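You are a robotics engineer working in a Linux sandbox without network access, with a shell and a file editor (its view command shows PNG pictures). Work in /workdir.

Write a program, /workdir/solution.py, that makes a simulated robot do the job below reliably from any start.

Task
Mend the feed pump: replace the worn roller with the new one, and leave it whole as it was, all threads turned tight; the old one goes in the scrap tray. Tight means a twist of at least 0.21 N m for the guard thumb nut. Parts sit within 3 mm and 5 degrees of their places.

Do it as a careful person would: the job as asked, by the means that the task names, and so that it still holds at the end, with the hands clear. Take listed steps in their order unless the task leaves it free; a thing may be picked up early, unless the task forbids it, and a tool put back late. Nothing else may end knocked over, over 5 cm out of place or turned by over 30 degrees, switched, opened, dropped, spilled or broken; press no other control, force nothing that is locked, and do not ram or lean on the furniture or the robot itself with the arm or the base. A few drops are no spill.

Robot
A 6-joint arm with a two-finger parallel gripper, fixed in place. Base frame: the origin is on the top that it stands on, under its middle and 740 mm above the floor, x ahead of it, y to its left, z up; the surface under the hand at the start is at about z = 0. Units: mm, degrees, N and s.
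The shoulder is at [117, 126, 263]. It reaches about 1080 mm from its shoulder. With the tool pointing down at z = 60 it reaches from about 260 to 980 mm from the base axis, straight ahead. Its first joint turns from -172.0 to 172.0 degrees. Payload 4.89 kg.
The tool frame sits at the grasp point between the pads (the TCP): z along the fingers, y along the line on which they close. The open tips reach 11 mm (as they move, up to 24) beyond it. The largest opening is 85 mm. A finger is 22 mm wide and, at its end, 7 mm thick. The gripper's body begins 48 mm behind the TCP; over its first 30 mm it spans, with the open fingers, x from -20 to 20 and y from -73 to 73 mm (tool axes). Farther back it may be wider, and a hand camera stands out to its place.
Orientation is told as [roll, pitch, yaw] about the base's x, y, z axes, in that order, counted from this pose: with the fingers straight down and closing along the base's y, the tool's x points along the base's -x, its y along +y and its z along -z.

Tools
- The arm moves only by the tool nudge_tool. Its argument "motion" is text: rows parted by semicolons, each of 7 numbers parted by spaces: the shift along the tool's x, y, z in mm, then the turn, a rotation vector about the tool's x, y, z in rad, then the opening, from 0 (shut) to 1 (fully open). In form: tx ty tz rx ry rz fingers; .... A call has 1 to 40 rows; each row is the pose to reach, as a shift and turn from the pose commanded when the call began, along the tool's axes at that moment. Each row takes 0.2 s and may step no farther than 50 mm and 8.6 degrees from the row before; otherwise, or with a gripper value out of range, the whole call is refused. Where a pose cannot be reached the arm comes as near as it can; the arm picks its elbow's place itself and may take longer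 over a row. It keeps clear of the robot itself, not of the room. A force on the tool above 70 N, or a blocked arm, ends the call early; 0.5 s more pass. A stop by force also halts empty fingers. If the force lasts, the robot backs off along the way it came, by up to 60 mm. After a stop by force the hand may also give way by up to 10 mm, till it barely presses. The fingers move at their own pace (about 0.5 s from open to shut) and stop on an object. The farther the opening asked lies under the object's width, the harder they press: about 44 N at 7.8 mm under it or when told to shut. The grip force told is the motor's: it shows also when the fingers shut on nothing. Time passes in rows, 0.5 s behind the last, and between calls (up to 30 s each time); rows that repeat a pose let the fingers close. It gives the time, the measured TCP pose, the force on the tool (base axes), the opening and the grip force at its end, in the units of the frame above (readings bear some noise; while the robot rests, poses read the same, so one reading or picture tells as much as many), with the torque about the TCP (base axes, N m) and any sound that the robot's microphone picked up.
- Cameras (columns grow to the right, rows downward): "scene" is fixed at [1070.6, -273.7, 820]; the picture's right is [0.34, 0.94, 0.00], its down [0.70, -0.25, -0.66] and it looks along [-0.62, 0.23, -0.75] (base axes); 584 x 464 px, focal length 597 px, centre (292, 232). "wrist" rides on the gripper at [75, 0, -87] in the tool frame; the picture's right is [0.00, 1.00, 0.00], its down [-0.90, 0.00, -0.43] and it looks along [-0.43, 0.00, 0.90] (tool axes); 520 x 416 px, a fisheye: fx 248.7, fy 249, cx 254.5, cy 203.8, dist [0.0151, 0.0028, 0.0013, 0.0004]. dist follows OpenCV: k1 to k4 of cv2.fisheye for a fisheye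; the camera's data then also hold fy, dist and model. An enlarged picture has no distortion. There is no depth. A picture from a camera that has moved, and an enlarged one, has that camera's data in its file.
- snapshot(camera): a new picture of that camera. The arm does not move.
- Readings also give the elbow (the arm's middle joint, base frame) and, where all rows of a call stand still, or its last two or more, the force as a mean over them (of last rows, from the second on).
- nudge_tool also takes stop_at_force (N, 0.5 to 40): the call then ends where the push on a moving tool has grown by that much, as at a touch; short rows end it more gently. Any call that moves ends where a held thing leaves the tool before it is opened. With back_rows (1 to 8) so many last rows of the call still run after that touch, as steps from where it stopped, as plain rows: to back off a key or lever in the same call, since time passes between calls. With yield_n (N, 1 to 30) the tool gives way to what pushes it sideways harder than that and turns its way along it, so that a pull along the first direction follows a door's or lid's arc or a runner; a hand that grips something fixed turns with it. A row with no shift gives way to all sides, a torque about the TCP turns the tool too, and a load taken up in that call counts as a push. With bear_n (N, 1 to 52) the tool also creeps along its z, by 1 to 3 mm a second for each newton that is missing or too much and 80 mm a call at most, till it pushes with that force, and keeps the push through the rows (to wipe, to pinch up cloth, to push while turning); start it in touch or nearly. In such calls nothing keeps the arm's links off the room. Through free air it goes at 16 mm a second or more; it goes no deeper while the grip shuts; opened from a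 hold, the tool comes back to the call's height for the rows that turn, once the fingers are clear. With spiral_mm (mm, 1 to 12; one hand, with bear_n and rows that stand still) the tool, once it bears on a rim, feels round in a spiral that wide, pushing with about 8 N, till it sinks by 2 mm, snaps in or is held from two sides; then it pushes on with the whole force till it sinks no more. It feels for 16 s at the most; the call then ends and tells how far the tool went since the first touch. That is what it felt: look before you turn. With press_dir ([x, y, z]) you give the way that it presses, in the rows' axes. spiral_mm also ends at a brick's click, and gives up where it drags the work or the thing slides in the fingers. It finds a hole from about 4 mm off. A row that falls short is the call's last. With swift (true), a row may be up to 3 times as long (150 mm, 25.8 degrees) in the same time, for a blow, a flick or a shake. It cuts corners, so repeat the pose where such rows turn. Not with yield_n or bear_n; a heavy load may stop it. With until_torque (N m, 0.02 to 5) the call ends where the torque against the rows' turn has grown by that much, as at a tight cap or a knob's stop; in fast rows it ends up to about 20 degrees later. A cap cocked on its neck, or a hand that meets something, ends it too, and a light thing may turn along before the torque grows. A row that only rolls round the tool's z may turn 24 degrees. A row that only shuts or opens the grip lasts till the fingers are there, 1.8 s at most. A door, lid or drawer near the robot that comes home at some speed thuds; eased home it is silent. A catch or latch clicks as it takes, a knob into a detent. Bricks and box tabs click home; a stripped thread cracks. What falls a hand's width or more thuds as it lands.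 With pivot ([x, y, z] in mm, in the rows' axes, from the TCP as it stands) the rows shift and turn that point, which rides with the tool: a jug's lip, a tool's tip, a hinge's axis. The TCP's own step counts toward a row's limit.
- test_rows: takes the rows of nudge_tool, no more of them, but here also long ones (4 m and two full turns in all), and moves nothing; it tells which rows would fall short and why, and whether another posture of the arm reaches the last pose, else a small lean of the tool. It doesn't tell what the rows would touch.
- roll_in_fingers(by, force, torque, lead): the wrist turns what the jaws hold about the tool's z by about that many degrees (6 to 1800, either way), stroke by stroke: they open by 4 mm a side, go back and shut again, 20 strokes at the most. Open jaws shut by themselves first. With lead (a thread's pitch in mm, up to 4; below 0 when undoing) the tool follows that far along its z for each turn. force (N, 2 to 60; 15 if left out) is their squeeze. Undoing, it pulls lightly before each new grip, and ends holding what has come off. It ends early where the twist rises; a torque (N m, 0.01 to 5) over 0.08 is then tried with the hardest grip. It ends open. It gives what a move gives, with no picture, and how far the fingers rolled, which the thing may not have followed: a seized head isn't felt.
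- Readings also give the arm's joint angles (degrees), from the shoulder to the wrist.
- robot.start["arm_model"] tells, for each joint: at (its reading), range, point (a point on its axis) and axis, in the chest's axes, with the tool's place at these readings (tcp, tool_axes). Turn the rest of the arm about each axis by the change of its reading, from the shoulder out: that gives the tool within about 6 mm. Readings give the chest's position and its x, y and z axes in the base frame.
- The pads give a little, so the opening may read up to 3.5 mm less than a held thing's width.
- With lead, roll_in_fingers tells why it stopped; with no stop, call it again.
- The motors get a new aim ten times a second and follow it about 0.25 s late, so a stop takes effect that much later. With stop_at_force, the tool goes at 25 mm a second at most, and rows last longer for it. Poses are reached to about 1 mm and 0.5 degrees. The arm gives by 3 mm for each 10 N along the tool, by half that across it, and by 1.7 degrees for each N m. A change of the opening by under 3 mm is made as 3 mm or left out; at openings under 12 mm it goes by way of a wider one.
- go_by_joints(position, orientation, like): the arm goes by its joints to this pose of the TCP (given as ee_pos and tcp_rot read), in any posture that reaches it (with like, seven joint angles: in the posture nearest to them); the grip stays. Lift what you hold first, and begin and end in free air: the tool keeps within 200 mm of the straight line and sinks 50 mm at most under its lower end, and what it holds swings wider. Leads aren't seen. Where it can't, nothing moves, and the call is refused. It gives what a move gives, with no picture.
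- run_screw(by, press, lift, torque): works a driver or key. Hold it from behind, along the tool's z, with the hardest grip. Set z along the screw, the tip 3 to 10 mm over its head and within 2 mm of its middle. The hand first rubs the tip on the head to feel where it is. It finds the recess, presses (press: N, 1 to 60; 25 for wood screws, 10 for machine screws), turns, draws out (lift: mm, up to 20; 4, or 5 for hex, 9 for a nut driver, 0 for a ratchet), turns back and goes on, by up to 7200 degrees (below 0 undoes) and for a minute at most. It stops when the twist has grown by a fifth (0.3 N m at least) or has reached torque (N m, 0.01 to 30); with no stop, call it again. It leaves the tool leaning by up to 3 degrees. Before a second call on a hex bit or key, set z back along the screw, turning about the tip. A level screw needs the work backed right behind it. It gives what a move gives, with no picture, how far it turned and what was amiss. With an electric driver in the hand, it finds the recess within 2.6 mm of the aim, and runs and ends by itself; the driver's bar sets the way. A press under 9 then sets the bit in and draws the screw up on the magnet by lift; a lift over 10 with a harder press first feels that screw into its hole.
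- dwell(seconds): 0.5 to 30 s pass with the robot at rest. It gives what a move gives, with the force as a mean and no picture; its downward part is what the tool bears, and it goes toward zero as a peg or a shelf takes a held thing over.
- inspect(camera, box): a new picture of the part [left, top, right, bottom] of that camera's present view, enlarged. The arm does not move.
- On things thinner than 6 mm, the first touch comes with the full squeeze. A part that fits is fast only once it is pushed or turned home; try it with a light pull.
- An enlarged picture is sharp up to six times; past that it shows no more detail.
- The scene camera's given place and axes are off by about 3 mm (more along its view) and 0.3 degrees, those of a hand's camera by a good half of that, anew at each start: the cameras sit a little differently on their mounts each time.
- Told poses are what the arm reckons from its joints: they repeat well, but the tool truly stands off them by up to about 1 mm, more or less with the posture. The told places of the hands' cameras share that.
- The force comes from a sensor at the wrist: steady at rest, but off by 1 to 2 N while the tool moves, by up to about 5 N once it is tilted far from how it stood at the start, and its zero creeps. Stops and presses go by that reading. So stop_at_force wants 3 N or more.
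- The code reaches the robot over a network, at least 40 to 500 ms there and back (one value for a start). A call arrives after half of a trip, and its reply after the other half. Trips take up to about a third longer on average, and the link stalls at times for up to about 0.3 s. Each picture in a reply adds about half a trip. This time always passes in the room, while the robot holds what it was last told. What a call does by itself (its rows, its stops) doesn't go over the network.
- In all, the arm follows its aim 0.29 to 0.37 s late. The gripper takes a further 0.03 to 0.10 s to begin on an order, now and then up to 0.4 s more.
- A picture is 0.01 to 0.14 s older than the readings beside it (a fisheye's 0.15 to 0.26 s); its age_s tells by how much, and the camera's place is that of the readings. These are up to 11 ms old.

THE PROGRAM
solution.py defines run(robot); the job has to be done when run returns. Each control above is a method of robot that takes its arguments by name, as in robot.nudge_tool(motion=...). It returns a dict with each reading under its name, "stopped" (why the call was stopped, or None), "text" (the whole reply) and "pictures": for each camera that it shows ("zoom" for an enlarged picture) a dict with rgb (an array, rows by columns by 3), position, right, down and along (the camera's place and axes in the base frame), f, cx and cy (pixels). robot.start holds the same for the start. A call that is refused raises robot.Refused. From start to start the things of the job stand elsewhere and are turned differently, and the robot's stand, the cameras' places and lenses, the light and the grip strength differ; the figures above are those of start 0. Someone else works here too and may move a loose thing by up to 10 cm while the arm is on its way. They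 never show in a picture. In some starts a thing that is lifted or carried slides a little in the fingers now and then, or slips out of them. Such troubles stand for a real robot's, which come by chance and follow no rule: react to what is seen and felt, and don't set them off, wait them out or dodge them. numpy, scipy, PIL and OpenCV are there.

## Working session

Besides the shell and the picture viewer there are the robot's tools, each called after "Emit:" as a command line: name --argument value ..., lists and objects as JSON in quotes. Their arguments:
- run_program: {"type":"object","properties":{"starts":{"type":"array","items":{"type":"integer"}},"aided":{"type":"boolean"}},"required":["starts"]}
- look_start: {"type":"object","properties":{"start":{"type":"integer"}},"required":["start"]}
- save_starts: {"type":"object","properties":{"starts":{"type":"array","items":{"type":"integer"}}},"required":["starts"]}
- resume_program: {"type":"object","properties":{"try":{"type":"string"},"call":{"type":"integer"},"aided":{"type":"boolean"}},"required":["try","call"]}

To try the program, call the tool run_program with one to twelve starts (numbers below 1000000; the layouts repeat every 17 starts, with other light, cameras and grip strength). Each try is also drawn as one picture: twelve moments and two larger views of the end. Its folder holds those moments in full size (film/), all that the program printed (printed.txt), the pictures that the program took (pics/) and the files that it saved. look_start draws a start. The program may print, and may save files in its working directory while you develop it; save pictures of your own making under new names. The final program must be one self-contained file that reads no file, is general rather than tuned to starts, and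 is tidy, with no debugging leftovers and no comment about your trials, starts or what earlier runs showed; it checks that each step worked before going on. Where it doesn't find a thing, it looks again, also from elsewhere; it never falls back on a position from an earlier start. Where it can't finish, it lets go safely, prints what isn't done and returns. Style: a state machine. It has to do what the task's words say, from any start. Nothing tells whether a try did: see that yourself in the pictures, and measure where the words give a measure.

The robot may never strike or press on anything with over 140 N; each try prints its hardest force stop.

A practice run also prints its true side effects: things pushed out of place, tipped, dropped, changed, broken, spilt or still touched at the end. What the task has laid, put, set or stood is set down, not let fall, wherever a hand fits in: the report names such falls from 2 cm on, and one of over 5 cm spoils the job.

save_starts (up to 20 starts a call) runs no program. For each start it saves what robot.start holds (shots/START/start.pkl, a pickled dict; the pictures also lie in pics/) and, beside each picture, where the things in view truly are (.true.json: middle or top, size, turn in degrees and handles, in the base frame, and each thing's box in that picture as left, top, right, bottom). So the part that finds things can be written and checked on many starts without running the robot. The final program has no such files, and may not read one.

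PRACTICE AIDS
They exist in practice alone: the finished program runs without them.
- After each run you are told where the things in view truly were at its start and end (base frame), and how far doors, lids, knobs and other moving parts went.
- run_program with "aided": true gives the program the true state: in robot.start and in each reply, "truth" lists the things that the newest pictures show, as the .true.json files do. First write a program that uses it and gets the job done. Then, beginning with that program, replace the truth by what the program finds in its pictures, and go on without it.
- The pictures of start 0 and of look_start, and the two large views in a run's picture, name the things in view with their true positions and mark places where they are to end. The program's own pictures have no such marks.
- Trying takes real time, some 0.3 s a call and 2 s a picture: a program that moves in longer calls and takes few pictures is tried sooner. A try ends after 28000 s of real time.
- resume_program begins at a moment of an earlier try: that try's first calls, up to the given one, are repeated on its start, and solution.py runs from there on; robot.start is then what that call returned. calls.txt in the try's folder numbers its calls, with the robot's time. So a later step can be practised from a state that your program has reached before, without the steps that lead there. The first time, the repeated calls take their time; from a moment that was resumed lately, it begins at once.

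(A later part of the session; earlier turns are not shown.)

View /tmp/m.png

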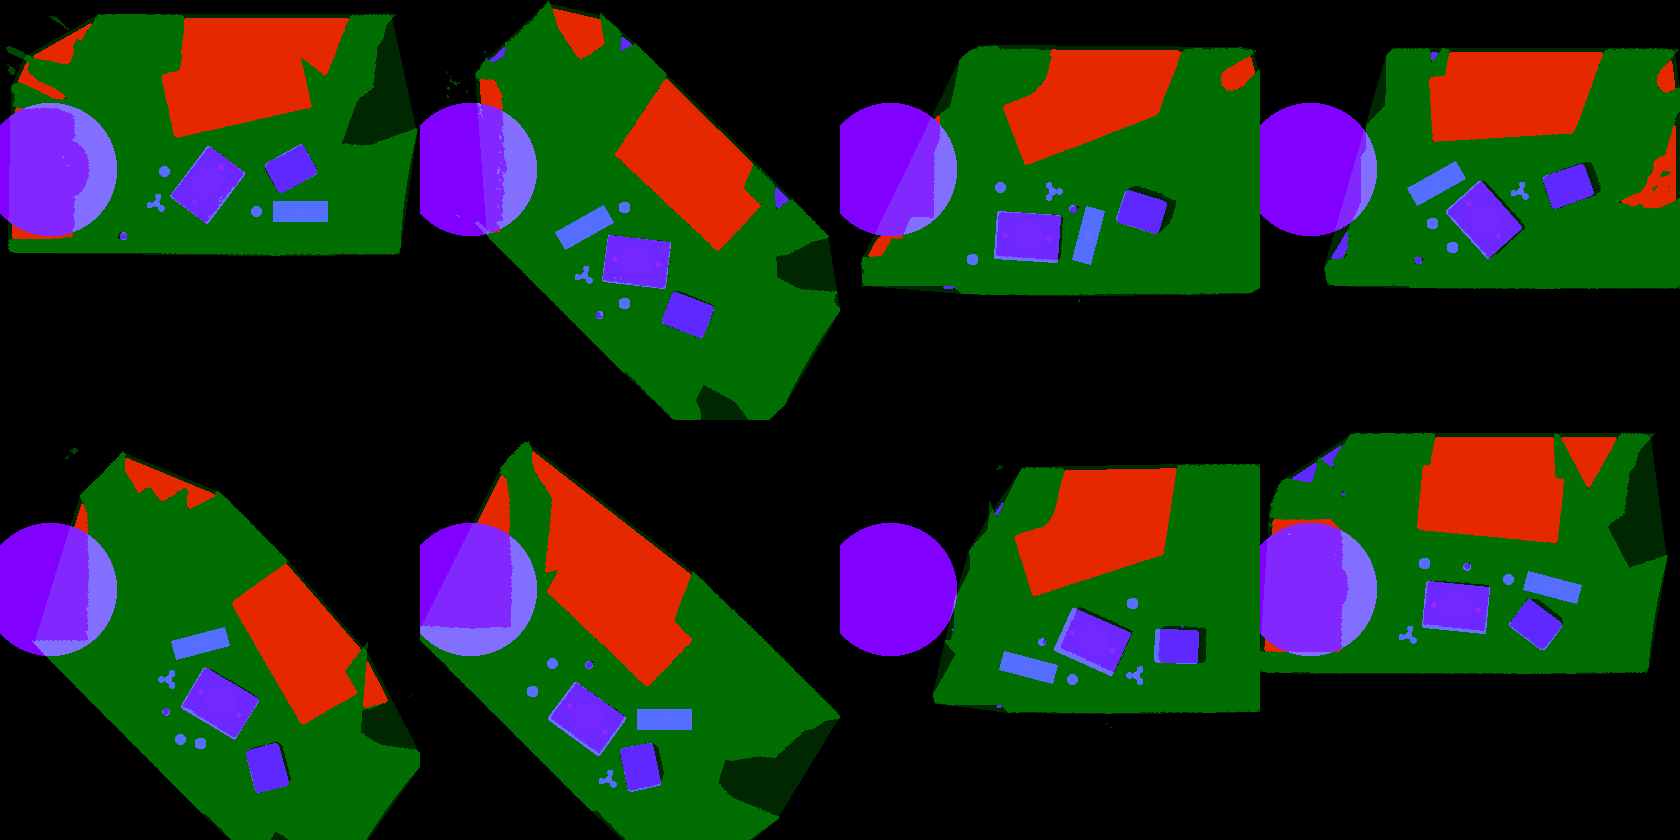

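```bash
cd /workdir; ls; wc -l src/*.py dev/*.py; cat dev/build.sh; cat src/a_head.py src/b_shapes.py
```

```text
dev
pics
runs
shots
solution.py
src
start0
    82 src/a_head.py
   104 src/b_shapes.py
   261 src/c_view.py
   153 src/d_things.py
   175 src/e_arm.py
   485 src/f_job.py
    73 dev/base.py
    74 dev/debug.py
    49 dev/dims.py
    44 dev/io_.py
  1260 dev/lib.py
    16 dev/mont.py
    16 dev/ortho.py
    29 dev/rect.py
  2821 total
#!/bin/bash
cd /workdir; cat src/[a-z]_*.py > dev/lib.py
if [ "$1" = debug ]; then cat dev/lib.py dev/debug.py > solution.py; fi
if [ "$1" = final ]; then cp dev/lib.py solution.py; fi
"""Mend the feed pump: swap the worn roller for the new one and close the pump again.

Parts are found by fitting their outlines to the pictures. Lengths are in mm and
angles in degrees; a pose is a 4 x 4 matrix in the base frame.
"""
import math

import cv2
import numpy as np
from scipy import ndimage
from scipy.spatial import ConvexHull
from scipy.spatial.transform import Rotation


class Trouble(Exception):
    """A step did not work out."""


# ---------------------------------------------------------------- poses

DOWN = np.diag([-1.0, 1.0, -1.0])
UP = np.array([0.0, 0.0, 1.0])


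def turn(axis, degrees):
    return Rotation.from_euler(axis, degrees, degrees=True).as_matrix()


def pose(position=(0, 0, 0), rotation=np.eye(3)):
    m = np.eye(4)
    m[:3, :3] = rotation
    m[:3, 3] = position
    return m


def flat(x, y, z=0.0, yaw=0.0):
    """The pose of an upright thing."""
    return pose((x, y, z), turn("z", yaw))


def pointing_down(position, yaw):
    """The pose of the tool with its fingers straight down."""
    return pose(position, turn("z", yaw) @ DOWN)


def shifted(m, shift):
    return pose(m[:3, 3] + shift, m[:3, :3])


def at_height(m, z):
    return shifted(m, (z - m[2, 3]) * UP)


def apply(m, points):
    return np.asarray(points, float) @ m[:3, :3].T + m[:3, 3]


def yaw_of(m):
    return math.degrees(math.atan2(-m[0, 1], m[1, 1]))


def tilt_of(m):
    return math.degrees(math.acos(np.clip(m[2, 2], -1, 1)))


def bearing(vector):
    return math.degrees(math.atan2(vector[1], vector[0]))


def wrap(degrees, period=360.0):
    return (degrees + period / 2) % period - period / 2


def apart(a, b):
    """The distance between two poses as seen from above."""
    return float(np.linalg.norm(a[:2, 3] - b[:2, 3]))


def tool_pose(reading):
    return pose(reading["ee_pos"], turn("xyz", reading["tcp_rot"]) @ DOWN)


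# ---------------------------------------------------------------- shapes

# How brightness, greenness and blueness change on leaving a solid's outline (0: either way).
DARK, BLUE, WARM, WHITE, ANY = (1, 1, 1), (0, 1, -1), (0, 1, 1), (-1, 1, 1), (0, 0, 0)


class Solid:
    """A convex piece of a thing. Pieces of one group have no edge between them."""

    def __init__(self, points, group, shade=None, opaque=True):
        hull = ConvexHull(points)
        self.points = np.asarray(points, float)[hull.vertices]
        self.planes = np.unique(hull.equations.round(5), axis=0)
        self.group, self.shade, self.opaque = group, shade, opaque

    def blocks(self, eye, points):
        """Tell which lines of sight, from the eye to these points, pass through the solid."""
        start = self.planes[:, :3] @ eye + self.planes[:, 3]
        rate = (points - eye) @ self.planes[:, :3].T
        crossing = -start / np.where(np.abs(rate) < 1e-9, 1e-9, rate)
        enter = np.where(rate < 0, crossing, 0).max(axis=1)
        leave = np.where(rate >= 0, crossing, 1).min(axis=1)
        return enter < np.minimum(leave, 0.997)


def cylinder(radius, bottom, top, at=(0, 0), chamfer=0.0):
    angles = np.linspace(0, 2 * np.pi, 36, endpoint=False)
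    rings = [(radius, bottom), (radius, top - chamfer), (radius - chamfer, top)]
    return np.array([(at[0] + r * np.cos(a), at[1] + r * np.sin(a), z) for r, z in rings for a in angles])


def block(length, width, bottom, top, at=(0, 0), rounding=0.0):
    half = np.array([length, width, top - bottom]) / 2
    ball = [np.array([math.cos(a) * math.cos(b), math.sin(a) * math.cos(b), math.sin(b)])
            for a in np.linspace(0, np.pi / 2, 4) for b in np.linspace(0, np.pi / 2, 4)]
    corner = half - rounding + rounding * np.array(ball)
    signs = [(x, y, z) for x in (-1, 1) for y in (-1, 1) for z in (-1, 1)]
    return np.vstack([corner * s for s in signs]) + (at[0], at[1], (top + bottom) / 2)


def mark(radius, z, at=(0, 0)):
    """A circle on a flat face, such as the mouth of a bore."""
    return Solid(cylinder(radius, z, z + 0.02, at), "mark %g" % radius, ANY, opaque=False)


def polar(radius, degrees):
    return radius * math.cos(math.radians(degrees)), radius * math.sin(math.radians(degrees))


def placed(solids, m, seen=True):
    """The same solids at a pose; unless seen, they only hide what lies behind them."""
    return [Solid(apply(m, s.points), s.group, s.shade if seen else None, s.opaque) for s in solids]


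PIN_ANGLES = (90, 210, 330)
PINS = [polar(21, a) for a in PIN_ANGLES]
STUDS = [(-66.0, 0.0), (66.0, 0.0)]
DECK_Z, ROLLER_Z, SPIDER_Z, PIN_TOP, GUARD_Z, NUT_Z, STUD_TOP = 56.0, 60.0, 86.0, 94.0, 112.0, 120.0, 137.0

DRIVE = (
    [Solid(block(190, 140, 3, DECK_Z, rounding=5), "body", BLUE)]
    + [Solid(block(16, 14, DECK_Z, 71.3, (x, -59), 2), "clamp", DARK) for x in (-22, 22)]
    + [Solid([(*polar(r, a + b), z) for r in (38.5, 49) for b in (0, 20) for z in (DECK_Z, 72)], "track", DARK)
       for a in range(-40, 220, 20)]
    + [Solid(cylinder(39.5, DECK_Z, 70), "track", opaque=False)]
    + [Solid(cylinder(7, DECK_Z, GUARD_Z, s), "post", ANY) for s in STUDS]
    + [Solid(cylinder(4, GUARD_Z, STUD_TOP, s, 1), "post", ANY) for s in STUDS]
)
NUT = [Solid(cylinder(15, 5, 16), "nut", DARK), Solid(cylinder(9, 0, 5), "nut", DARK), mark(4.7, 16)]
GUARD = [Solid(block(39.8, 13.8, 8, 24.9, rounding=2.8), "handle", DARK),
         Solid(block(164, 58, 0, 8), "plate", ANY, opaque=False)]
SPIDER = (
    [Solid(cylinder(9, 0, 22, chamfer=1), "spider", WARM)]
    + [Solid(cylinder(8, 0, 7, p), "spider", WARM) for p in PINS]
    + [Solid(block(12, 8, 0, 6, (9, 0)) @ turn("z", a).T, "spider", WARM) for a in PIN_ANGLES]
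)
NEW_ROLLER = [Solid(cylinder(10, 0, 26), "roller", WHITE), mark(3.7, 26)]
WORN_ROLLER = [Solid(cylinder(10, 0, 26), "worn", WARM), mark(3.7, 26)]
TRAY = [Solid(np.vstack([block(110, 80, 0, 30) + (*polar(10, a), 0) for a in range(0, 360, 15)]), "tray", WARM)]

FULL_OPENING = 85.0


def tip_reach(opening):
    """How far the finger tips stand beyond the TCP."""
    return math.sqrt(56.8 ** 2 - (opening / 2 - 5.4) ** 2) - 32.3


def hand_pieces(opening):
    """The corners of the hand's convex pieces, in the tool frame."""
    inner, tip = opening / 2, tip_reach(opening)
    pieces = [block(44, 80, -100, -46)]
    for side in (-1, 1):
        pad = block(22, 7.5, tip - 38, tip, (0, inner + 3.75))
        back = np.vstack([block(15, 8, tip - 38, tip - 1, (0, inner + 4)),
                          block(15, 16, tip - 38, tip - 16, (0, inner + 8))])
        knuckle = np.vstack([block(38, 22, tip - 52, tip - 36, (0, inner + 12)),
                             block(38, 26, -85, -70, (0, 17))])
        link = np.vstack([block(30, 26, tip - 50, tip - 34, (0, inner + 20)),
                          block(30, 30, -75, -45, (0, inner / 2 + 44))])
        pieces += [p * (1, side, 1) for p in (pad, back, knuckle, link)]
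    return pieces
```

```bash
cd /workdir; cat src/c_view.py src/d_things.py
```

```text
# ---------------------------------------------------------------- pictures

class View:
    """A picture with its camera. The mount is the hand camera's error: shift and turn in its own axes."""

    def __init__(self, picture, reading, on_hand, mount):
        self.rgb = np.asarray(picture["rgb"], np.float32)
        self.height, self.width = self.rgb.shape[:2]
        self.told_axes = np.array([picture["right"], picture["down"], picture["along"]], float)
        self.told_eye = np.array(picture["position"], float)
        self.focal = np.array([picture["f"], picture.get("fy", picture["f"])], float)
        self.centre = np.array([picture["cx"], picture["cy"]], float) - 0.5
        self.fisheye = picture["dist"] if picture.get("model") == "fisheye" else None
        self.tool = tool_pose(reading)
        self.on_hand = on_hand
        self.remount(mount if on_hand else np.zeros(6))
        red, green, blue = cv2.split(cv2.GaussianBlur(self.rgb, (0, 0), 0.8))
        self.channels = cv2.merge([(red + green + blue) / 3, 3 * green - 1.5 * (red + blue), 1.5 * (blue - red)])
        self.clear = self._clear_part(reading["gripper_width"])

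    def remount(self, mount):
        self.eye = self.told_eye + self.told_axes.T @ mount[:3]
        self.axes = Rotation.from_rotvec(mount[3:]).as_matrix().T @ self.told_axes

    def _clear_part(self, opening):
        """The pixels that show the room, not the hand or the lens's rim."""
        clear = np.ones((self.height, self.width), np.uint8)
        if self.on_hand:
            for piece in hand_pieces(opening):
                clear[self.cover([apply(self.tool, piece)])] = 0
            margin = int(1.0 + self.focal[0] / 130)
            clear = cv2.erode(clear, np.ones((2 * margin + 1, 2 * margin + 1), np.uint8))
        if self.fisheye is not None:
            rows, columns = np.indices(clear.shape)
            clear[np.hypot(columns - self.centre[0], rows - self.centre[1]) > 1.05 * self.focal[0]] = 0
        return clear.astype(bool)

    def project(self, points):
        local = (np.asarray(points, float) - self.eye) @ self.axes.T
        if self.fisheye is None:
            scale = 1 / np.maximum(local[..., 2], 1.0)
        else:
            radius = np.maximum(np.hypot(local[..., 0], local[..., 1]), 1e-9)
            angle = np.arctan2(radius, local[..., 2])
            scale = angle * np.polyval([*self.fisheye[::-1], 1], np.minimum(angle, 1.5) ** 2) / radius
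        return self.centre + self.focal * local[..., :2] * scale[..., None]

    def pixels_per_mm(self, point):
        return self.focal[0] / np.linalg.norm(point - self.eye)

    def read(self, image, pixels, outside=0):
        """The image's values at these pixels."""
        pixels = np.rint(pixels).astype(int)
        u, v = pixels[..., 0], pixels[..., 1]
        values = image[np.clip(v, 0, self.height - 1), np.clip(u, 0, self.width - 1)]
        values[(u < 0) | (u >= self.width) | (v < 0) | (v >= self.height)] = outside
        return values

    def cover(self, pieces):
        """The pixels that convex pieces cover."""
        mask = np.zeros((self.height, self.width), np.uint8)
        for points in pieces:
            if self.fisheye is not None and len(points) <= 300:
                corners = points[ConvexHull(points).simplices]
                points = np.vstack([points, corners.mean(axis=1)])
            pixels = np.clip(self.project(points), -4000, 4000)
            cv2.fillConvexPoly(mask, cv2.convexHull(np.rint(pixels * 8).astype(np.int32)), 1, shift=3)
        return mask.astype(bool)

    def hide(self, solids, m):
        """Leave out what the opaque solids of a thing cover."""
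        self.clear &= ~grown(self.cover([apply(m, s.points) for s in solids if s.opaque]), 4)

    def colours(self):
        """Masks of the colours that matter here; the green mat sets the white balance."""
        red, green, blue = cv2.split(np.log(cv2.GaussianBlur(self.rgb, (0, 0), 1.0) + 8))
        greenness, blueness, light = green - (red + blue) / 2, blue - red, (red + green + blue) / 3
        sample = self.clear & (greenness > 0.13)
        if sample.sum() < 200:
            sample = self.clear
        greenness += 0.19 - np.median(greenness[sample])
        blueness += 0.11 - np.median(blueness[sample])
        mat = (greenness > 0.11) & (np.abs(blueness - 0.11) < 0.2)
        share = cv2.blur(mat.astype(np.float32), (41, 41))
        light -= np.where(share > 0.05, cv2.blur(light * mat, (41, 41)) / (share + 1e-6), np.median(light[sample]))
        plain = ~mat & (np.abs(blueness) < 0.25)
        masks = {"mat": mat, "blue": ~mat & (blueness > 0.24), "red": (blueness < -0.4) & (greenness < -0.15),
                 "brown": (blueness < -0.35) & (greenness >= -0.15), "dark": plain & (light < -0.25),
                 "white": plain & (light > -0.25)}
        return {name: mask & self.clear for name, mask in masks.items()}


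def grown(mask, by):
    disc = cv2.getStructuringElement(cv2.MORPH_ELLIPSE, (2 * by + 1, 2 * by + 1))
    return cv2.dilate(mask.astype(np.uint8), disc).astype(bool)


# ---------------------------------------------------------------- fitting outlines

class Outline:
    """Points along the visible outline of a thing in a view, with their outward normals."""

    def __init__(self, view, solids, m, spacing=3.0):
        self.view = view
        hulls = []
        for solid in solids:
            points = apply(m, solid.points)
            pixels = view.project(points)
            order = cv2.convexHull(pixels.astype(np.float32), returnPoints=False).ravel()
            hulls.append((points[order], pixels[order]))
        points, normals, owners = [], [], []
        for k, (corners, pixels) in enumerate(hulls):
            if solids[k].shade is None:
                continue
            corners, pixels = np.vstack([corners, corners[:1]]), np.vstack([pixels, pixels[:1]])
            way = np.concatenate([[0], np.cumsum(np.linalg.norm(np.diff(pixels, axis=0), axis=1))])
            marks = np.arange(spacing / 2, way[-1], max(spacing, way[-1] / 200))
            side = np.searchsorted(way, marks) - 1
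            share = ((marks - way[side]) / (way[side + 1] - way[side]))[:, None]
            along = corners[side + 1] - corners[side]
            on_edge = corners[side] + share * along
            tangent = view.project(on_edge + 0.01 * along) - view.project(on_edge)
            points.append(on_edge)
            normals.append(tangent[:, ::-1] * (1, -1) / np.linalg.norm(tangent, axis=1, keepdims=True))
            owners.append(np.full(len(marks), k))
        points, normals, owners = np.vstack(points), np.vstack(normals), np.concatenate(owners)
        pixels = view.project(points)
        keep = np.ones(len(points), bool)
        groups = np.array([s.group for s in solids])
        back = np.linalg.inv(m)
        eye, local = apply(back, view.eye), apply(back, points)
        for k, solid in enumerate(solids):
            low, high = hulls[k][1].min(axis=0) - 2, hulls[k][1].max(axis=0) + 2
            near = keep & (owners != k) & (pixels > low).all(axis=1) & (pixels < high).all(axis=1)
            kin = near & (groups[owners] == solid.group)
            if kin.any():
                keep[kin] = ~within(hulls[k][1], pixels[kin] + 1.5 * normals[kin])
            if solid.opaque and (near & ~kin).any():
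                keep[near & ~kin] = ~solid.blocks(eye, local[near & ~kin])
        self.total = int(keep.sum())
        keep &= view.read(view.clear, pixels - 2 * normals) & view.read(view.clear, pixels + 2 * normals)
        self.points, self.pixels, self.normals = points[keep], pixels[keep], normals[keep]
        self.groups = groups[owners[keep]]
        self.shades = np.array([solids[k].shade for k in owners[keep]], np.float32).reshape(-1, 3)

    def slopes(self):
        """How each point moves in the picture as it moves in the room (n x 2 x 3)."""
        return np.stack([self.view.project(self.points + 0.01 * e) - self.pixels for e in np.eye(3)], axis=2) * 100

    def contrast(self, change, brightness):
        """The strength of the changes (n x m x 3) that go the way expected at each point."""
        shades = self.shades[:, None, :]
        change = np.where(shades == 0, np.abs(change), np.maximum(change * shades, 0))
        return np.linalg.norm(change, axis=2) / (brightness + 25)

    def nearest_edges(self, reach):
        """For each point: how far along its normal the best edge lies, and how strong it is."""
        steps = np.arange(-reach - 1.5, reach + 1.6, 0.5)
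        tangents = self.normals[:, ::-1] * (1, -1)
        profile = 0
        for aside in (-1, 0, 1):
            at = (self.pixels + aside * tangents)[:, None, :] + steps[None, :, None] * self.normals[:, None, :]
            profile = profile + cv2.remap(self.view.channels, at.astype(np.float32), None, cv2.INTER_LINEAR,
                                          borderMode=cv2.BORDER_REPLICATE) / 3
        strength = self.contrast((profile[:, 4:] - profile[:, :-4]) / 2, profile[:, :, 0].mean(axis=1)[:, None])
        steps, middle = steps[3:-3], strength[:, 1:-1]
        peaks = (middle >= strength[:, :-2]) & (middle > strength[:, 2:])
        best = np.argmax(peaks * np.sqrt(middle) * np.exp(-0.5 * (steps / (0.7 * reach)) ** 2), axis=1)
        rows = np.arange(len(best))
        before, top, after = strength[rows, best], strength[rows, best + 1], strength[rows, best + 2]
        offset = steps[best] + 0.25 * (before - after) / np.minimum(before - 2 * top + after, -1e-9)
        found = peaks[rows, best]
        return np.where(found, offset, 0), top * found


def within(polygon, pixels):
    sides = np.roll(polygon, -1, axis=0) - polygon
    to_point = pixels[:, None, :] - polygon
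    return (sides[:, 0] * to_point[..., 1] - sides[:, 1] * to_point[..., 0] >= 0).all(axis=1)


def search(view, solids, m, reach, yaws=(0,)):
    """Slide and turn a thing on its level till its outline lies best on the picture's edges."""
    scale = view.pixels_per_mm(m[:3, 3])
    step = max(1.0 / scale, reach / 14)
    soft = cv2.GaussianBlur(view.channels, (0, 0), max(0.6 * step * scale, 0.5))
    along_u, along_v = (cv2.Sobel(soft, cv2.CV_32F, *d, scale=step * scale / 8) for d in ((1, 0), (0, 1)))
    level = cv2.GaussianBlur(soft[..., 0], (0, 0), 4)
    ticks = np.arange(-round(reach / step), round(reach / step) + 1) * step
    shifts = np.array([(x, y) for x in ticks for y in ticks])
    best = (-1.0, m)
    for yaw in yaws:
        trial = pose(m[:3, 3], turn("z", yaw) @ m[:3, :3])
        line = Outline(view, solids, trial, spacing=max(2.0, 2 * step * scale))
        if len(line.points) < 8:
            continue
        at = line.pixels[:, None, :] + np.einsum("nij,mj->nmi", line.slopes()[:, :, :2], shifts)
        change = (view.read(along_u, at) * line.normals[:, None, :1]
                  + view.read(along_v, at) * line.normals[:, None, 1:])
        strength = line.contrast(change, view.read(level, at)) * view.read(view.clear, at)
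        score = np.tanh(strength / 0.15).mean(axis=0)
        k = int(score.argmax())
        if score[k] > best[0]:
            best = (float(score[k]), shifted(trial, (*shifts[k], 0)))
    return best[1]


# How far a fit may be expected to move a pose: x, y, z in mm, then turns about them in degrees.
LEVEL = (5, 5, 0, 0, 0, 5)
ROUND = (5, 5, 0, 0, 0, 0)
MOUNT_PLAY = (2, 2, 2, 0.25, 0.25, 0.25)


class Fit:
    """A thing's pose, refined till its outline lies on the edges in all views.

    The match is the share of the outline that lies on an edge. With a mount given,
    the hand camera's error is fitted as well.
    """

    def __init__(self, views, solids, m, play=LEVEL, mount=None, reaches=(4, 3, 2, 2)):
        units = np.tile([1, 1, 1] + [math.pi / 180] * 3, 2)
        spread = np.concatenate([play, MOUNT_PLAY if mount is not None else np.zeros(6)]) * units
        moved = np.concatenate([np.zeros(6), mount if mount is not None else np.zeros(6)])
        self.match, self.seen, self.by_group = 0.0, 0.0, {}
        for reach in reaches:
            lines = [Outline(view, solids, m) for view in views]
            total = sum(line.total for line in lines)
            lines = [line for line in lines if len(line.points)]
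            if sum(len(line.points) for line in lines) < 8:
                self.match = 0.0
                break
            offset, strength = map(np.concatenate, zip(*(line.nearest_edges(reach) for line in lines)))
            jacobian = np.vstack([self._jacobian(line, m) for line in lines]) * spread
            prior = np.divide(moved, spread, out=np.zeros(12), where=spread > 0)
            trust, step = np.clip(strength / 0.06 - 0.2, 0, 1), np.zeros(12)
            for width in (reach, reach / 2, reach / 3, reach / 3):
                weight = 0.5 * trust / (1 + ((offset - jacobian @ step) / width) ** 2) ** 2
                step = np.linalg.solve(jacobian.T * weight @ jacobian + np.eye(12),
                                       jacobian.T @ (weight * offset) - prior)
            self.misfit = offset - jacobian @ step
            step = step * spread
            moved += step
            m = pose(m[:3, 3] + step[:3], Rotation.from_rotvec(step[3:6]).as_matrix() @ m[:3, :3])
            if mount is not None:
                for view in views:
                    view.remount(moved[6:])
            good = (np.abs(self.misfit) < 1.2) & (strength > 0.025)
            groups = np.concatenate([line.groups for line in lines])
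            self.match, self.seen = float(good.mean()), len(good) / total
            self.by_group = {g: float(good[groups == g].mean()) for g in set(groups)}
        self.pose, self.mount = m, moved[6:]

    @staticmethod
    def _jacobian(line, m):
        pull = np.einsum("ni,nij->nj", line.normals, line.slopes())
        view = line.view
        return np.hstack([pull, np.cross(line.points - m[:3, 3], pull), -pull @ view.axes.T,
                          -np.cross(line.points - view.eye, pull) @ view.axes.T])


# ---------------------------------------------------------------- the things and the bench

class Thing:
    """Something on the bench: its shape, how to spot it, and where it was last seen."""

    def __init__(self, name, solids, colour, area, period):
        self.name, self.solids, self.colour, self.area = name, solids, colour, area
        self.period = period  # it looks the same when turned this far; 0 for round things
        self.pose = None
        points = np.vstack([s.points for s in solids])
        self.radius = float(np.hypot(points[:, 0], points[:, 1]).max())
        self.height = float(points[:, 2].max())

    def pieces(self, m=None):
        return [apply(self.pose if m is None else m, s.points) for s in self.solids]


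class Part(Thing):
    """A thing that is taken off the pump or put on it."""

    def __init__(self, name, solids, colour, area, period, seat, width, grip_height, grip_yaws, travel):
        super().__init__(name, solids, colour, area, period)
        self.seat = seat  # its pose on the pump, in the pump's frame
        self.width = width  # between the fingers
        self.grip_height = grip_height  # of the TCP over its foot
        self.grip_yaws = grip_yaws  # of the tool, in its own frame
        self.travel = travel  # how far the pins or studs reach over its foot
        self.fitted = True


def make_parts():
    any_way = tuple(range(0, 360, 15))
    nuts = [Part("thumb nut %d" % (k + 1), NUT, "dark", (350, 1500), 0, flat(*stud, NUT_Z), 30, 28, any_way,
                 STUD_TOP - NUT_Z) for k, stud in enumerate(STUDS)]
    guard = Part("guard", GUARD, "dark", (250, 1500), 180, flat(0, 0, GUARD_Z), 14, 36, (0, 180),
                 STUD_TOP - GUARD_Z)
    spider = Part("spider", SPIDER, "red", (450, 2200), 120, flat(0, 0, SPIDER_Z), 18, 34.5, (-90, 30, 150),
                  PIN_TOP - SPIDER_Z)
    worn, new = (Part(name, solids, colour, (120, 1100), 0, None, 20, 38.5, any_way, PIN_TOP - ROLLER_Z)
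                 for name, solids, colour in (("worn roller", WORN_ROLLER, "brown"),
                                              ("new roller", NEW_ROLLER, "white")))
    new.fitted = False
    return nuts, guard, spider, worn, new


class Bench:
    """A map of the bench from above: where the mat is bare, and how high things stand."""

    CELL = 3.0
    CORNER = np.array([-150.0, -1050.0])
    SHAPE = (700, 420)
    LEVELS = (0, 12, 35, 60, 80, 100, 145)
    TALL = 300.0

    def __init__(self):
        rows, columns = np.indices(self.SHAPE)
        self.places = self.CORNER + self.CELL * np.stack([columns, rows], axis=2)
        self.bare = np.zeros(self.SHAPE, bool)
        self.taken = np.zeros(self.SHAPE, bool)

    def read(self, image, points):
        cells = np.rint((np.asarray(points)[..., :2] - self.CORNER) / self.CELL).astype(int)
        return image[np.clip(cells[..., 1], 0, self.SHAPE[0] - 1), np.clip(cells[..., 0], 0, self.SHAPE[1] - 1)]

    def pixels(self, view, z):
        return view.project(np.dstack([self.places, np.full(self.SHAPE, z)]))

    def footprint(self, points):
        mask = np.zeros(self.SHAPE, np.uint8)
        cells = np.rint((points[:, :2] - self.CORNER) / self.CELL).astype(np.int32)
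        return cv2.fillConvexPoly(mask, cv2.convexHull(cells), 1).astype(bool)

    @staticmethod
    def covered(view, things):
        pieces = [piece for thing in things for piece in thing.pieces()]
        return grown(view.cover(pieces), 2 if view.on_hand else 5)

    def observe(self, views, things, around=None):
        """Enter what these views show, over all the bench or only around one place."""
        bare, other = np.zeros(self.SHAPE, bool), np.zeros(self.SHAPE, bool)
        for view in views:
            mat, pixels = view.colours()["mat"], self.pixels(view, 0)
            bare |= view.read(mat, pixels)
            other |= view.read(view.clear & ~mat & ~self.covered(view, things), pixels)
        if around is None:
            self.bare, self.taken = bare, other & ~bare
        else:
            seen = (bare | other) & (np.linalg.norm(self.places - around[:2], axis=2) < 110)
            self.bare[seen], self.taken[seen] = bare[seen], ~bare[seen]

    def top(self):
        """The bench top: the hull of the mat that was seen."""
        pieces, count = ndimage.label(ndimage.binary_opening(self.bare, iterations=3))
        sizes = np.bincount(pieces.ravel())[1:]
        if not count:
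            raise Trouble("the bench is not in view")
        return self.footprint(self.places[np.isin(pieces, 1 + np.flatnonzero(sizes > 0.2 * sizes.max()))])

    def blobs(self, view, thing, known, z):
        """Places (x, y, yaw) that show a patch of a thing's colour and size, with mat around it."""
        colours, pixels = view.colours(), self.pixels(view, z)
        hidden = self.covered(view, known) | ~view.clear
        patch = view.read(colours[thing.colour] & ~hidden, pixels)
        mat, hidden = view.read(colours["mat"], pixels), view.read(hidden, pixels, outside=True)
        labels, _ = ndimage.label(ndimage.binary_closing(patch, iterations=1 + int(thing.radius > 100)))
        found = []
        for k, box in enumerate(ndimage.find_objects(labels), 1):
            box = tuple(slice(max(s.start - 8, 0), s.stop + 8) for s in box)
            blob = labels[box] == k
            area = blob.sum() * self.CELL ** 2
            if not thing.area[0] <= area <= thing.area[1]:
                continue
            ring = grown(ndimage.binary_fill_holes(blob), 7) & ~grown(ndimage.binary_fill_holes(blob), 2) & ~hidden[box]
            share = mat[box][ring].sum() / (ring.sum() + 1)
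            if share > 0.35 or thing.name == "guard":
                (x, y), _, yaw = cv2.minAreaRect(self.places[box][blob].astype(np.float32))
                found.append((share, (x, y, yaw)))
        return [place for _, place in sorted(found, reverse=True)]

    def heights(self, things):
        """How high things stand on the bench; whatever is big and unknown counts as tall."""
        strange = ndimage.binary_opening(self.taken & ndimage.binary_erosion(self.top(), iterations=4))
        labels, _ = ndimage.label(strange)
        heights = np.where(np.bincount(labels.ravel())[labels] * self.CELL ** 2 > 3000, self.TALL, 30.0) * strange
        heights[np.linalg.norm(self.places, axis=2) < 200] = 100
        for thing in things:
            for piece in thing.pieces():
                heights = np.maximum(heights, self.footprint(piece) * piece[:, 2].max())
        return heights

    def room(self, things):
        """For each level: how far each place is from anything that stands higher."""
        heights = self.heights(things)
        return [(ndimage.distance_transform_edt(heights <= z) - ndimage.distance_transform_edt(heights > z))
                * self.CELL for z in self.LEVELS]

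    def clearance(self, room, points):
        """The least room beside a body's points (... x n x 3)."""
        level = np.clip(np.searchsorted(self.LEVELS, points[..., 2] - 2, side="right") - 1, 0, None)
        return np.choose(level, [self.read(r, points) for r in room]).min(axis=-1)


def hand_rim(opening):
    """Points around the underside of the hand and its camera, in the tool frame."""
    inner, tip = opening / 2, tip_reach(opening)
    points = [(x, side * y, z) for side in (-1, 1) for half, y, z in (
        (11, inner, tip), (11, inner + 8, tip), (8, inner + 16, tip - 16), (19, inner + 30, tip - 36),
        (20, max(inner + 32, 60), -40), (20, 73, -55)) for x in (-half, 0, half)]
    points += [(x, y, -74) for x in (55, 85, 112) for y in (-25, 0, 25)]
    points += [(*polar(radius, a), z) for radius, z in ((45, -75), (65, -110)) for a in range(0, 360, 30)]
    return np.array(points, float)
```

```bash
cd /workdir; cat src/e_arm.py dev/debug.py dev/io_.py
```

```text
# ---------------------------------------------------------------- the arm

class Dropped(Trouble):
    """The held part has left the fingers."""


WRIST_LIMIT = 162.0
ROWS_PER_CALL = 40


class Arm:
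    """Moves the tool along rows of absolute poses and takes the pictures."""

    def __init__(self, robot):
        self.robot, self.reading = robot, robot.start
        self.aim = self.tool
        self.opening = min(self.reading["gripper_width"], FULL_OPENING)
        self.mount = np.zeros(6)
        self.lens = View(robot.start["pictures"]["wrist"], robot.start, True, self.mount)
        model = robot.start["arm_model"]
        self.foot = np.add(robot.start["chest position"], model["point"][0])
        self.sidestep = float(np.dot(model["axis"][1], np.subtract(model["tcp"], model["point"][0])))
        self.wrist_zero = 0.0
        self.wrist_zero = self.wrist - self.wrist_at(self.tool)

    @property
    def tool(self):
        return tool_pose(self.reading)

    @property
    def wrist(self):
        return self.reading["joint angles"][-1]

    @property
    def force(self):
        return np.array(self.reading["contact_force"], float)

    @property
    def twist(self):
        return self.reading["ft_torque"][2]

    @property
    def width(self):
        return self.reading["gripper_width"]

    def wrist_at(self, m):
        """The angle of the last joint with the tool at a pose."""
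        out = m[:2, 3] - self.foot[:2]
        swing = bearing(out) - math.degrees(math.asin(np.clip(self.sidestep / np.linalg.norm(out), -1, 1)))
        return wrap(swing - yaw_of(m) + self.wrist_zero)

    def with_wrist(self, m, angle):
        """The same place, with the last joint at this angle."""
        return pose(m[:3, 3], turn("z", self.wrist_at(m) - angle) @ m[:3, :3])

    def spin(self, a, b):
        """The turn about the vertical from one pose to another, the way that the last joint can go."""
        short = wrap(yaw_of(b) - yaw_of(a))
        return short + 360 * round((self.wrist_at(a) - self.wrist_at(b) - short) / 360)

    def leg(self, a, b, step=48.0, spin=None, roll=23.0):
        """Poses along the straight way from a to b."""
        spin = self.spin(a, b) if spin is None else spin
        way = b[:3, 3] - a[:3, 3]
        lean = Rotation.from_matrix(a[:3, :3].T @ turn("z", -spin) @ b[:3, :3]).as_rotvec()
        leaning = math.degrees(np.linalg.norm(lean))
        rolls_only = leaning < 0.01 and np.linalg.norm(way[:2]) < 0.01 and abs(way[2]) < 2 and tilt_of(a) > 179.99
        count = max(1, math.ceil(np.linalg.norm(way) / step),
                    math.ceil(abs(spin) / roll if rolls_only else (abs(spin) + leaning) / 8.4))
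        return [pose(a[:3, 3] + way * t, turn("z", spin * t) @ a[:3, :3] @ Rotation.from_rotvec(lean * t).as_matrix())
                for t in np.arange(1, count + 1) / count]

    def follow(self, rows, **options):
        """Run rows of (pose, opening); tell why they were stopped, if they were."""
        for first in range(0, len(rows), ROWS_PER_CALL):
            batch, lines, last = rows[first:first + ROWS_PER_CALL], [], np.zeros(3)
            for m, opening in batch:
                move = np.linalg.inv(self.aim) @ m
                vector = Rotation.from_matrix(move[:3, :3]).as_rotvec()
                if np.linalg.norm(vector - last) > math.pi:
                    vector *= 1 - 2 * math.pi / np.linalg.norm(vector)
                last = vector
                lines.append(" ".join("%.5f" % v for v in (*move[:3, 3], *vector, opening / FULL_OPENING)))
            self.reading = self.robot.nudge_tool(motion="; ".join(lines), **options)
            stopped = self.reading["stopped"]
            if stopped:
                self._stopped_on(batch, stopped)
                return stopped
            self.aim, self.opening = batch[-1]
        return None

    def _stopped_on(self, batch, reason):
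        """Work out the pose that is commanded after a stop."""
        way = batch[-1][0][:3, 3] - self.aim[:3, 3]
        if "on the row's line" in reason and np.linalg.norm(way) > 0.1:
            way /= np.linalg.norm(way)
            self.aim = shifted(self.aim, way * np.dot(self.tool[:3, 3] - self.aim[:3, 3], way))
        else:
            self.aim = self.tool
        self.opening = min(batch, key=lambda row: np.abs(row[0] - self.aim).sum())[1]

    def through(self, poses, opening=None):
        """Move through free air; it is trouble if the arm does not get there."""
        opening = self.opening if opening is None else opening
        stopped = self.follow([(m, opening) for m in poses + poses[-1:]])
        self.check_grip()
        miss = np.linalg.norm(self.tool[:3, 3] - poses[-1][:3, 3])
        if stopped or miss > 4:
            self.aim = self.tool
            raise Trouble("the arm stopped %.0f mm short (%s)" % (miss, stopped))

    def check_grip(self):
        if self.opening == 0 and self.width < 4:
            raise Dropped("the fingers are empty")

    def move(self, target, opening=None, step=48.0):
        self.through(self.leg(self.aim, target, step), opening)

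    def travel(self, target, height, opening=None):
        """Go up to a height, across and down to the target."""
        poses = [self.aim]
        if poses[-1][2, 3] < height - 1:
            poses += self.leg(poses[-1], at_height(poses[-1], height))
            poses += poses[-1:]
        over = at_height(target, max(height, target[2, 3]))
        spin = self.spin(poses[-1], over)
        on_the_way = 8.0 * max(1, math.ceil(np.linalg.norm(over[:3, 3] - poses[-1][:3, 3]) / 48))
        if abs(spin) > on_the_way + 20:
            level = pointing_down(poses[-1][:3, 3], yaw_of(poses[-1]))
            first = math.copysign(abs(spin) - on_the_way, spin)
            if abs(self.wrist_at(level) - first) < WRIST_LIMIT:
                poses += self.leg(poses[-1], level, spin=0)
                poses += self.leg(level, pointing_down(level[:3, 3], yaw_of(level) + first), spin=first)
        poses += self.leg(poses[-1], over)
        if target[2, 3] < over[2, 3] - 1:
            poses += poses[-1:] + self.leg(over, target)
        self.through(poses[1:], opening)

    def settle(self, target):
        """Go to a pose close by, and take out what the joints' play leaves of the error."""
        self.move(target)
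        for _ in range(2):
            error = target[:3, 3] - self.tool[:3, 3]
            if np.linalg.norm(error[:2]) < 0.45:
                break
            self.move(shifted(self.aim, 0.7 * error * (1, 1, 0)))

    def feel(self, shift, force, step=5.0):
        """Go straight on till the push has grown by this force; tell whether it did."""
        rows = [(m, self.opening) for m in self.leg(self.aim, shifted(self.aim, shift), step, spin=0)]
        stopped = self.follow(rows, stop_at_force=force)
        self.check_grip()
        return bool(stopped)

    def grip(self, opening):
        self.follow([(self.aim, opening)])
        self.opening = opening

    def snapshot(self, camera):
        reply = self.robot.snapshot(camera=camera)
        return View(reply["pictures"][camera], self.reading, camera == "wrist", self.mount)

    def close_up(self, points, margin=8.0):
        """An enlarged picture of these points from the hand camera."""
        lens = self.lens
        points = apply(lens.tool @ np.linalg.inv(self.tool), points)
        pixels = lens.project(points)
        low, high = pixels.min(axis=0), pixels.max(axis=0)
        half = max((high - low).max() / 2 + margin * lens.pixels_per_mm(points.mean(axis=0)), 45)
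        half = min(half, 150)
        middle = np.clip((low + high) / 2, half, (lens.width - half, lens.height - half))
        reply = self.robot.inspect(camera="wrist", box=[int(v) for v in (*(middle - half), *(middle + half))])
        return View(reply["pictures"]["zoom"], self.reading, True, self.mount)




# ======== dev instrumentation
import time as _time, os as _os, pickle as _pickle, sys as _sys
_N = [0]
_T = {}
_plain_run = run
def _draw(v, solids, m, name):
    im = v.rgb.astype(np.uint8).copy()
    im[~v.clear] = im[~v.clear] * 0.8 + np.array([30, 0, 30])
    o = Outline(v, solids, m)
    if len(o.points):
        off, st = o.nearest_edges(3)
        for p, d, s in zip(o.pixels, off, st):
            cv2.circle(im, tuple(np.rint(p).astype(int).tolist()), 1, (0, 255, 0) if abs(d) < 1.2 and s > .025 else (255, 0, 0), -1)
    cv2.imwrite(name, im[..., ::-1], [cv2.IMWRITE_JPEG_QUALITY, 80])
_fit_init = Fit.__init__
def _fit(self, views, solids, m, *a, **k):
    _fit_init(self, views, solids, m, *a, **k)
    _N[0] += 1
    print('      fit#%d %s pic%d match %.2f seen %.2f p %s yaw %.1f tilt %.1f moved %s' % (_N[0], solids[0].group, getattr(views[0], 'n', -1), self.match, self.seen, self.pose[:3, 3].round(1), yaw_of(self.pose), tilt_of(self.pose), (self.pose - m)[:3, 3].round(1)), ('mount %s %s' % (self.mount[:3].round(2), np.degrees(self.mount[3:]).round(2))) if k.get('mount') is not None else '')
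    if _T.get('draw', True) and self.match > 0.3:
        _draw(views[0], solids, self.pose, 'fit_%03d.jpg' % _N[0])
Fit.__init__ = _fit
_view_init = View.__init__
def _view(self, picture, reading, on_hand, mount):
    _view_init(self, picture, reading, on_hand, mount)
    self.n = _T.get('calls', 0)
    _T.setdefault('views', {})[self.n] = ({k: v for k, v in picture.items() if k != 'rgb'}, {k: reading[k] for k in ('ee_pos', 'tcp_rot', 'gripper_width')}, on_hand, mount, _T.get('truth'), _T.get('state'), None if _T.get('job') is None else _T['job'].in_hand)
View.__init__ = _view
class _Spy:
    def __init__(s, robot):
        s._r = robot; s.start = robot.start; s.Refused = robot.Refused
    def __getattr__(s, name):
        f = getattr(s._r, name)
        def call(**k):
            r = f(**k)
            _T['calls'] = _T.get('calls', 0) + 1
            if r.get('truth'): _T['truth'] = r['truth']
            if name not in ('snapshot', 'inspect', 'test_rows'):
                extra = [l for l in r['text'].split('\n') if l.split(':')[0] not in ('clock', 'ee_pos', 'tcp_rot', 'contact_force', 'ft_torque', 'gripper_width', 'grip_force', 'joint angles', 'elbow', 'chest position', 'chest axes', 'mean force', "joints allow a turn about the tool's z of")]
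                print('    c%d t%.0f n%d %s p%s r%s F%s Tz %.2f w%.1f j6 %.0f %s' % (_T['calls'], r['clock'], k.get('motion', '').count(';') + 1, {a: b for a, b in k.items() if a != 'motion'} or '', r['ee_pos'], r['tcp_rot'], r['contact_force'], r['ft_torque'][2], r['gripper_width'], r['joint angles'][-1], ' | '.join(extra).replace("the commanded pose now lies on the row's line, as far along as the tool got", 'LINE').replace('the force on the tool changed by as much as was asked', 'FORCE')))
            elif r.get('truth'):
                now = sorted((t['name'][-9:], t['centre'], t['yaw'], t['tilt']) for t in r['truth'] if 'centre' in t)
                seen = _T.setdefault('seen', set())
                new = [t for t in now if str(t) not in seen]
                seen.update(str(t) for t in now)
                if new: print('      truth', ' '.join('%s%s/%d/%d' % (n, [int(v) for v in c], y, t) for n, c, y, t in new))
            return r
        return call
def _trace(name):
    f = getattr(Job, name)
    def g(self, *a, **k):
        _T['state'] = (name, self.part and self.part.name); _T['job'] = self
        print('STATE', name, self.part and self.part.name, 'c%d' % _T.get('calls', 0), 'cpu %.0f' % _time.process_time())
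        if not a:
            keep = self.robot, self.arm.robot, self.arm.lens
            self.robot = self.arm.robot = self.arm.lens = None
            _T.setdefault('saves', {})[_T.get('calls', 0)] = (name, _freeze(self))
            self.robot, self.arm.robot, self.arm.lens = keep
        return f(self, *a, **k)
    g.__name__ = name
    setattr(Job, name, g)
def _freeze(job):
    things = {t.name: {k: v for k, v in vars(t).items() if k in ('pose', 'seat', 'fitted', 'last', 'lost')} for t in [job.pump, job.tray, *job.parts]}
    import copy
    return copy.deepcopy(dict(things=things, remove=[p.name for p in job.to_remove], fit=[p.name for p in job.to_fit], part=job.part and job.part.name, in_hand=job.in_hand, aim=job.arm.aim, opening=job.arm.opening, mount=job.arm.mount, bare=np.packbits(job.bench.bare), taken=np.packbits(job.bench.taken), extra={k: v for k, v in vars(job).items() if k in ('axis', 'gripped')}))
for _n in ('survey', 'calibrate', 'unscrew', 'tell_worn', 'lift_off', 'park', 'scrap', 'fetch', 'slip_on', 'screw_on', 'finish', 'retrieve', 'tighten', 'check_seat', 'stand_up', 'inspect_work', 'regrip'):
    if hasattr(Job, _n): _trace(_n)
def run(robot):
    try:
        _plain_run(_Spy(robot))
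    finally:
        _pickle.dump({k: _T.get(k) for k in ('views', 'saves')}, open('dbg.pkl', 'wb'))
import json, glob, pickle, numpy as np, cv2
def load(path):
    d = json.load(open(path[:-4] + '.json'))
    d['rgb'] = cv2.imread(path)[..., ::-1].copy()
    return d
def start(i):
    return pickle.load(open(f'/workdir/shots/{i}/start.pkl', 'rb'))
def truth(i):
    return json.load(open(f'/workdir/shots/{i}/pics/000_scene.true.json'))['things'] + json.load(open(f'/workdir/shots/{i}/pics/000_wrist.true.json'))['things']
def grid(ims, cols, path='/tmp/m.png', scale=1):
    ims = [cv2.cvtColor(i, cv2.COLOR_GRAY2RGB) if i.ndim == 2 else i for i in ims]
    if scale != 1: ims = [cv2.resize(i, None, fx=scale, fy=scale, interpolation=cv2.INTER_AREA if scale < 1 else cv2.INTER_LINEAR) for i in ims]
    h = max(i.shape[0] for i in ims); w = max(i.shape[1] for i in ims)
    W = np.zeros((h * ((len(ims) + cols - 1) // cols), w * cols, 3), np.uint8)
    for k, i in enumerate(ims):
        W[h*(k//cols):h*(k//cols)+i.shape[0], w*(k%cols):w*(k%cols)+i.shape[1]] = i
    cv2.imwrite(path, W[..., ::-1])
import lib as L
from scipy.spatial.transform import Rotation as Rot
def reading_of(p, opening):
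    """tool pose from the wrist camera's told pose"""
    A = np.array([p['right'], p['down'], p['along']]).T
    s, c = 0.4305, 0.9026
    B = np.array([[0, 1, 0], [-c, 0, -s], [-s, 0, c]]).T
    R = A @ B.T
    t = np.array(p['position']) - R @ [75, 0, -87]
    return {'ee_pos': t, 'tcp_rot': Rot.from_matrix(R @ L.DOWN).as_euler('xyz', degrees=True), 'gripper_width': opening}
def view(path, opening=85, mount=np.zeros(6)):
    p = load(path)
    hand = p['position'][2] < 600
    return L.View(p, reading_of(p, opening), hand, mount)
def draw(v, solids, m, scale=1, reach=3):
    im = v.rgb.astype(np.uint8).copy()
    im[~v.clear] = im[~v.clear] * 0.7 + np.array([50, 0, 50])
    im = cv2.resize(im, None, fx=scale, fy=scale, interpolation=cv2.INTER_CUBIC)
    if solids is None: return im
    o = L.Outline(v, solids, m)
    if len(o.points):
        off, st = o.nearest_edges(reach)
        for p, d, s in zip(o.pixels, off, st):
            col = (0, 255, 0) if abs(d) < 0.7 and s > 0.025 else (255, 255, 0) if abs(d) < 1.2 and s > .025 else (255, 0, 0)
            q = np.rint((p + .5) * scale - .5).astype(int)
            cv2.circle(im, tuple(q.tolist()), 1 if scale > 1 else 0, col, -1)
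    return im
```

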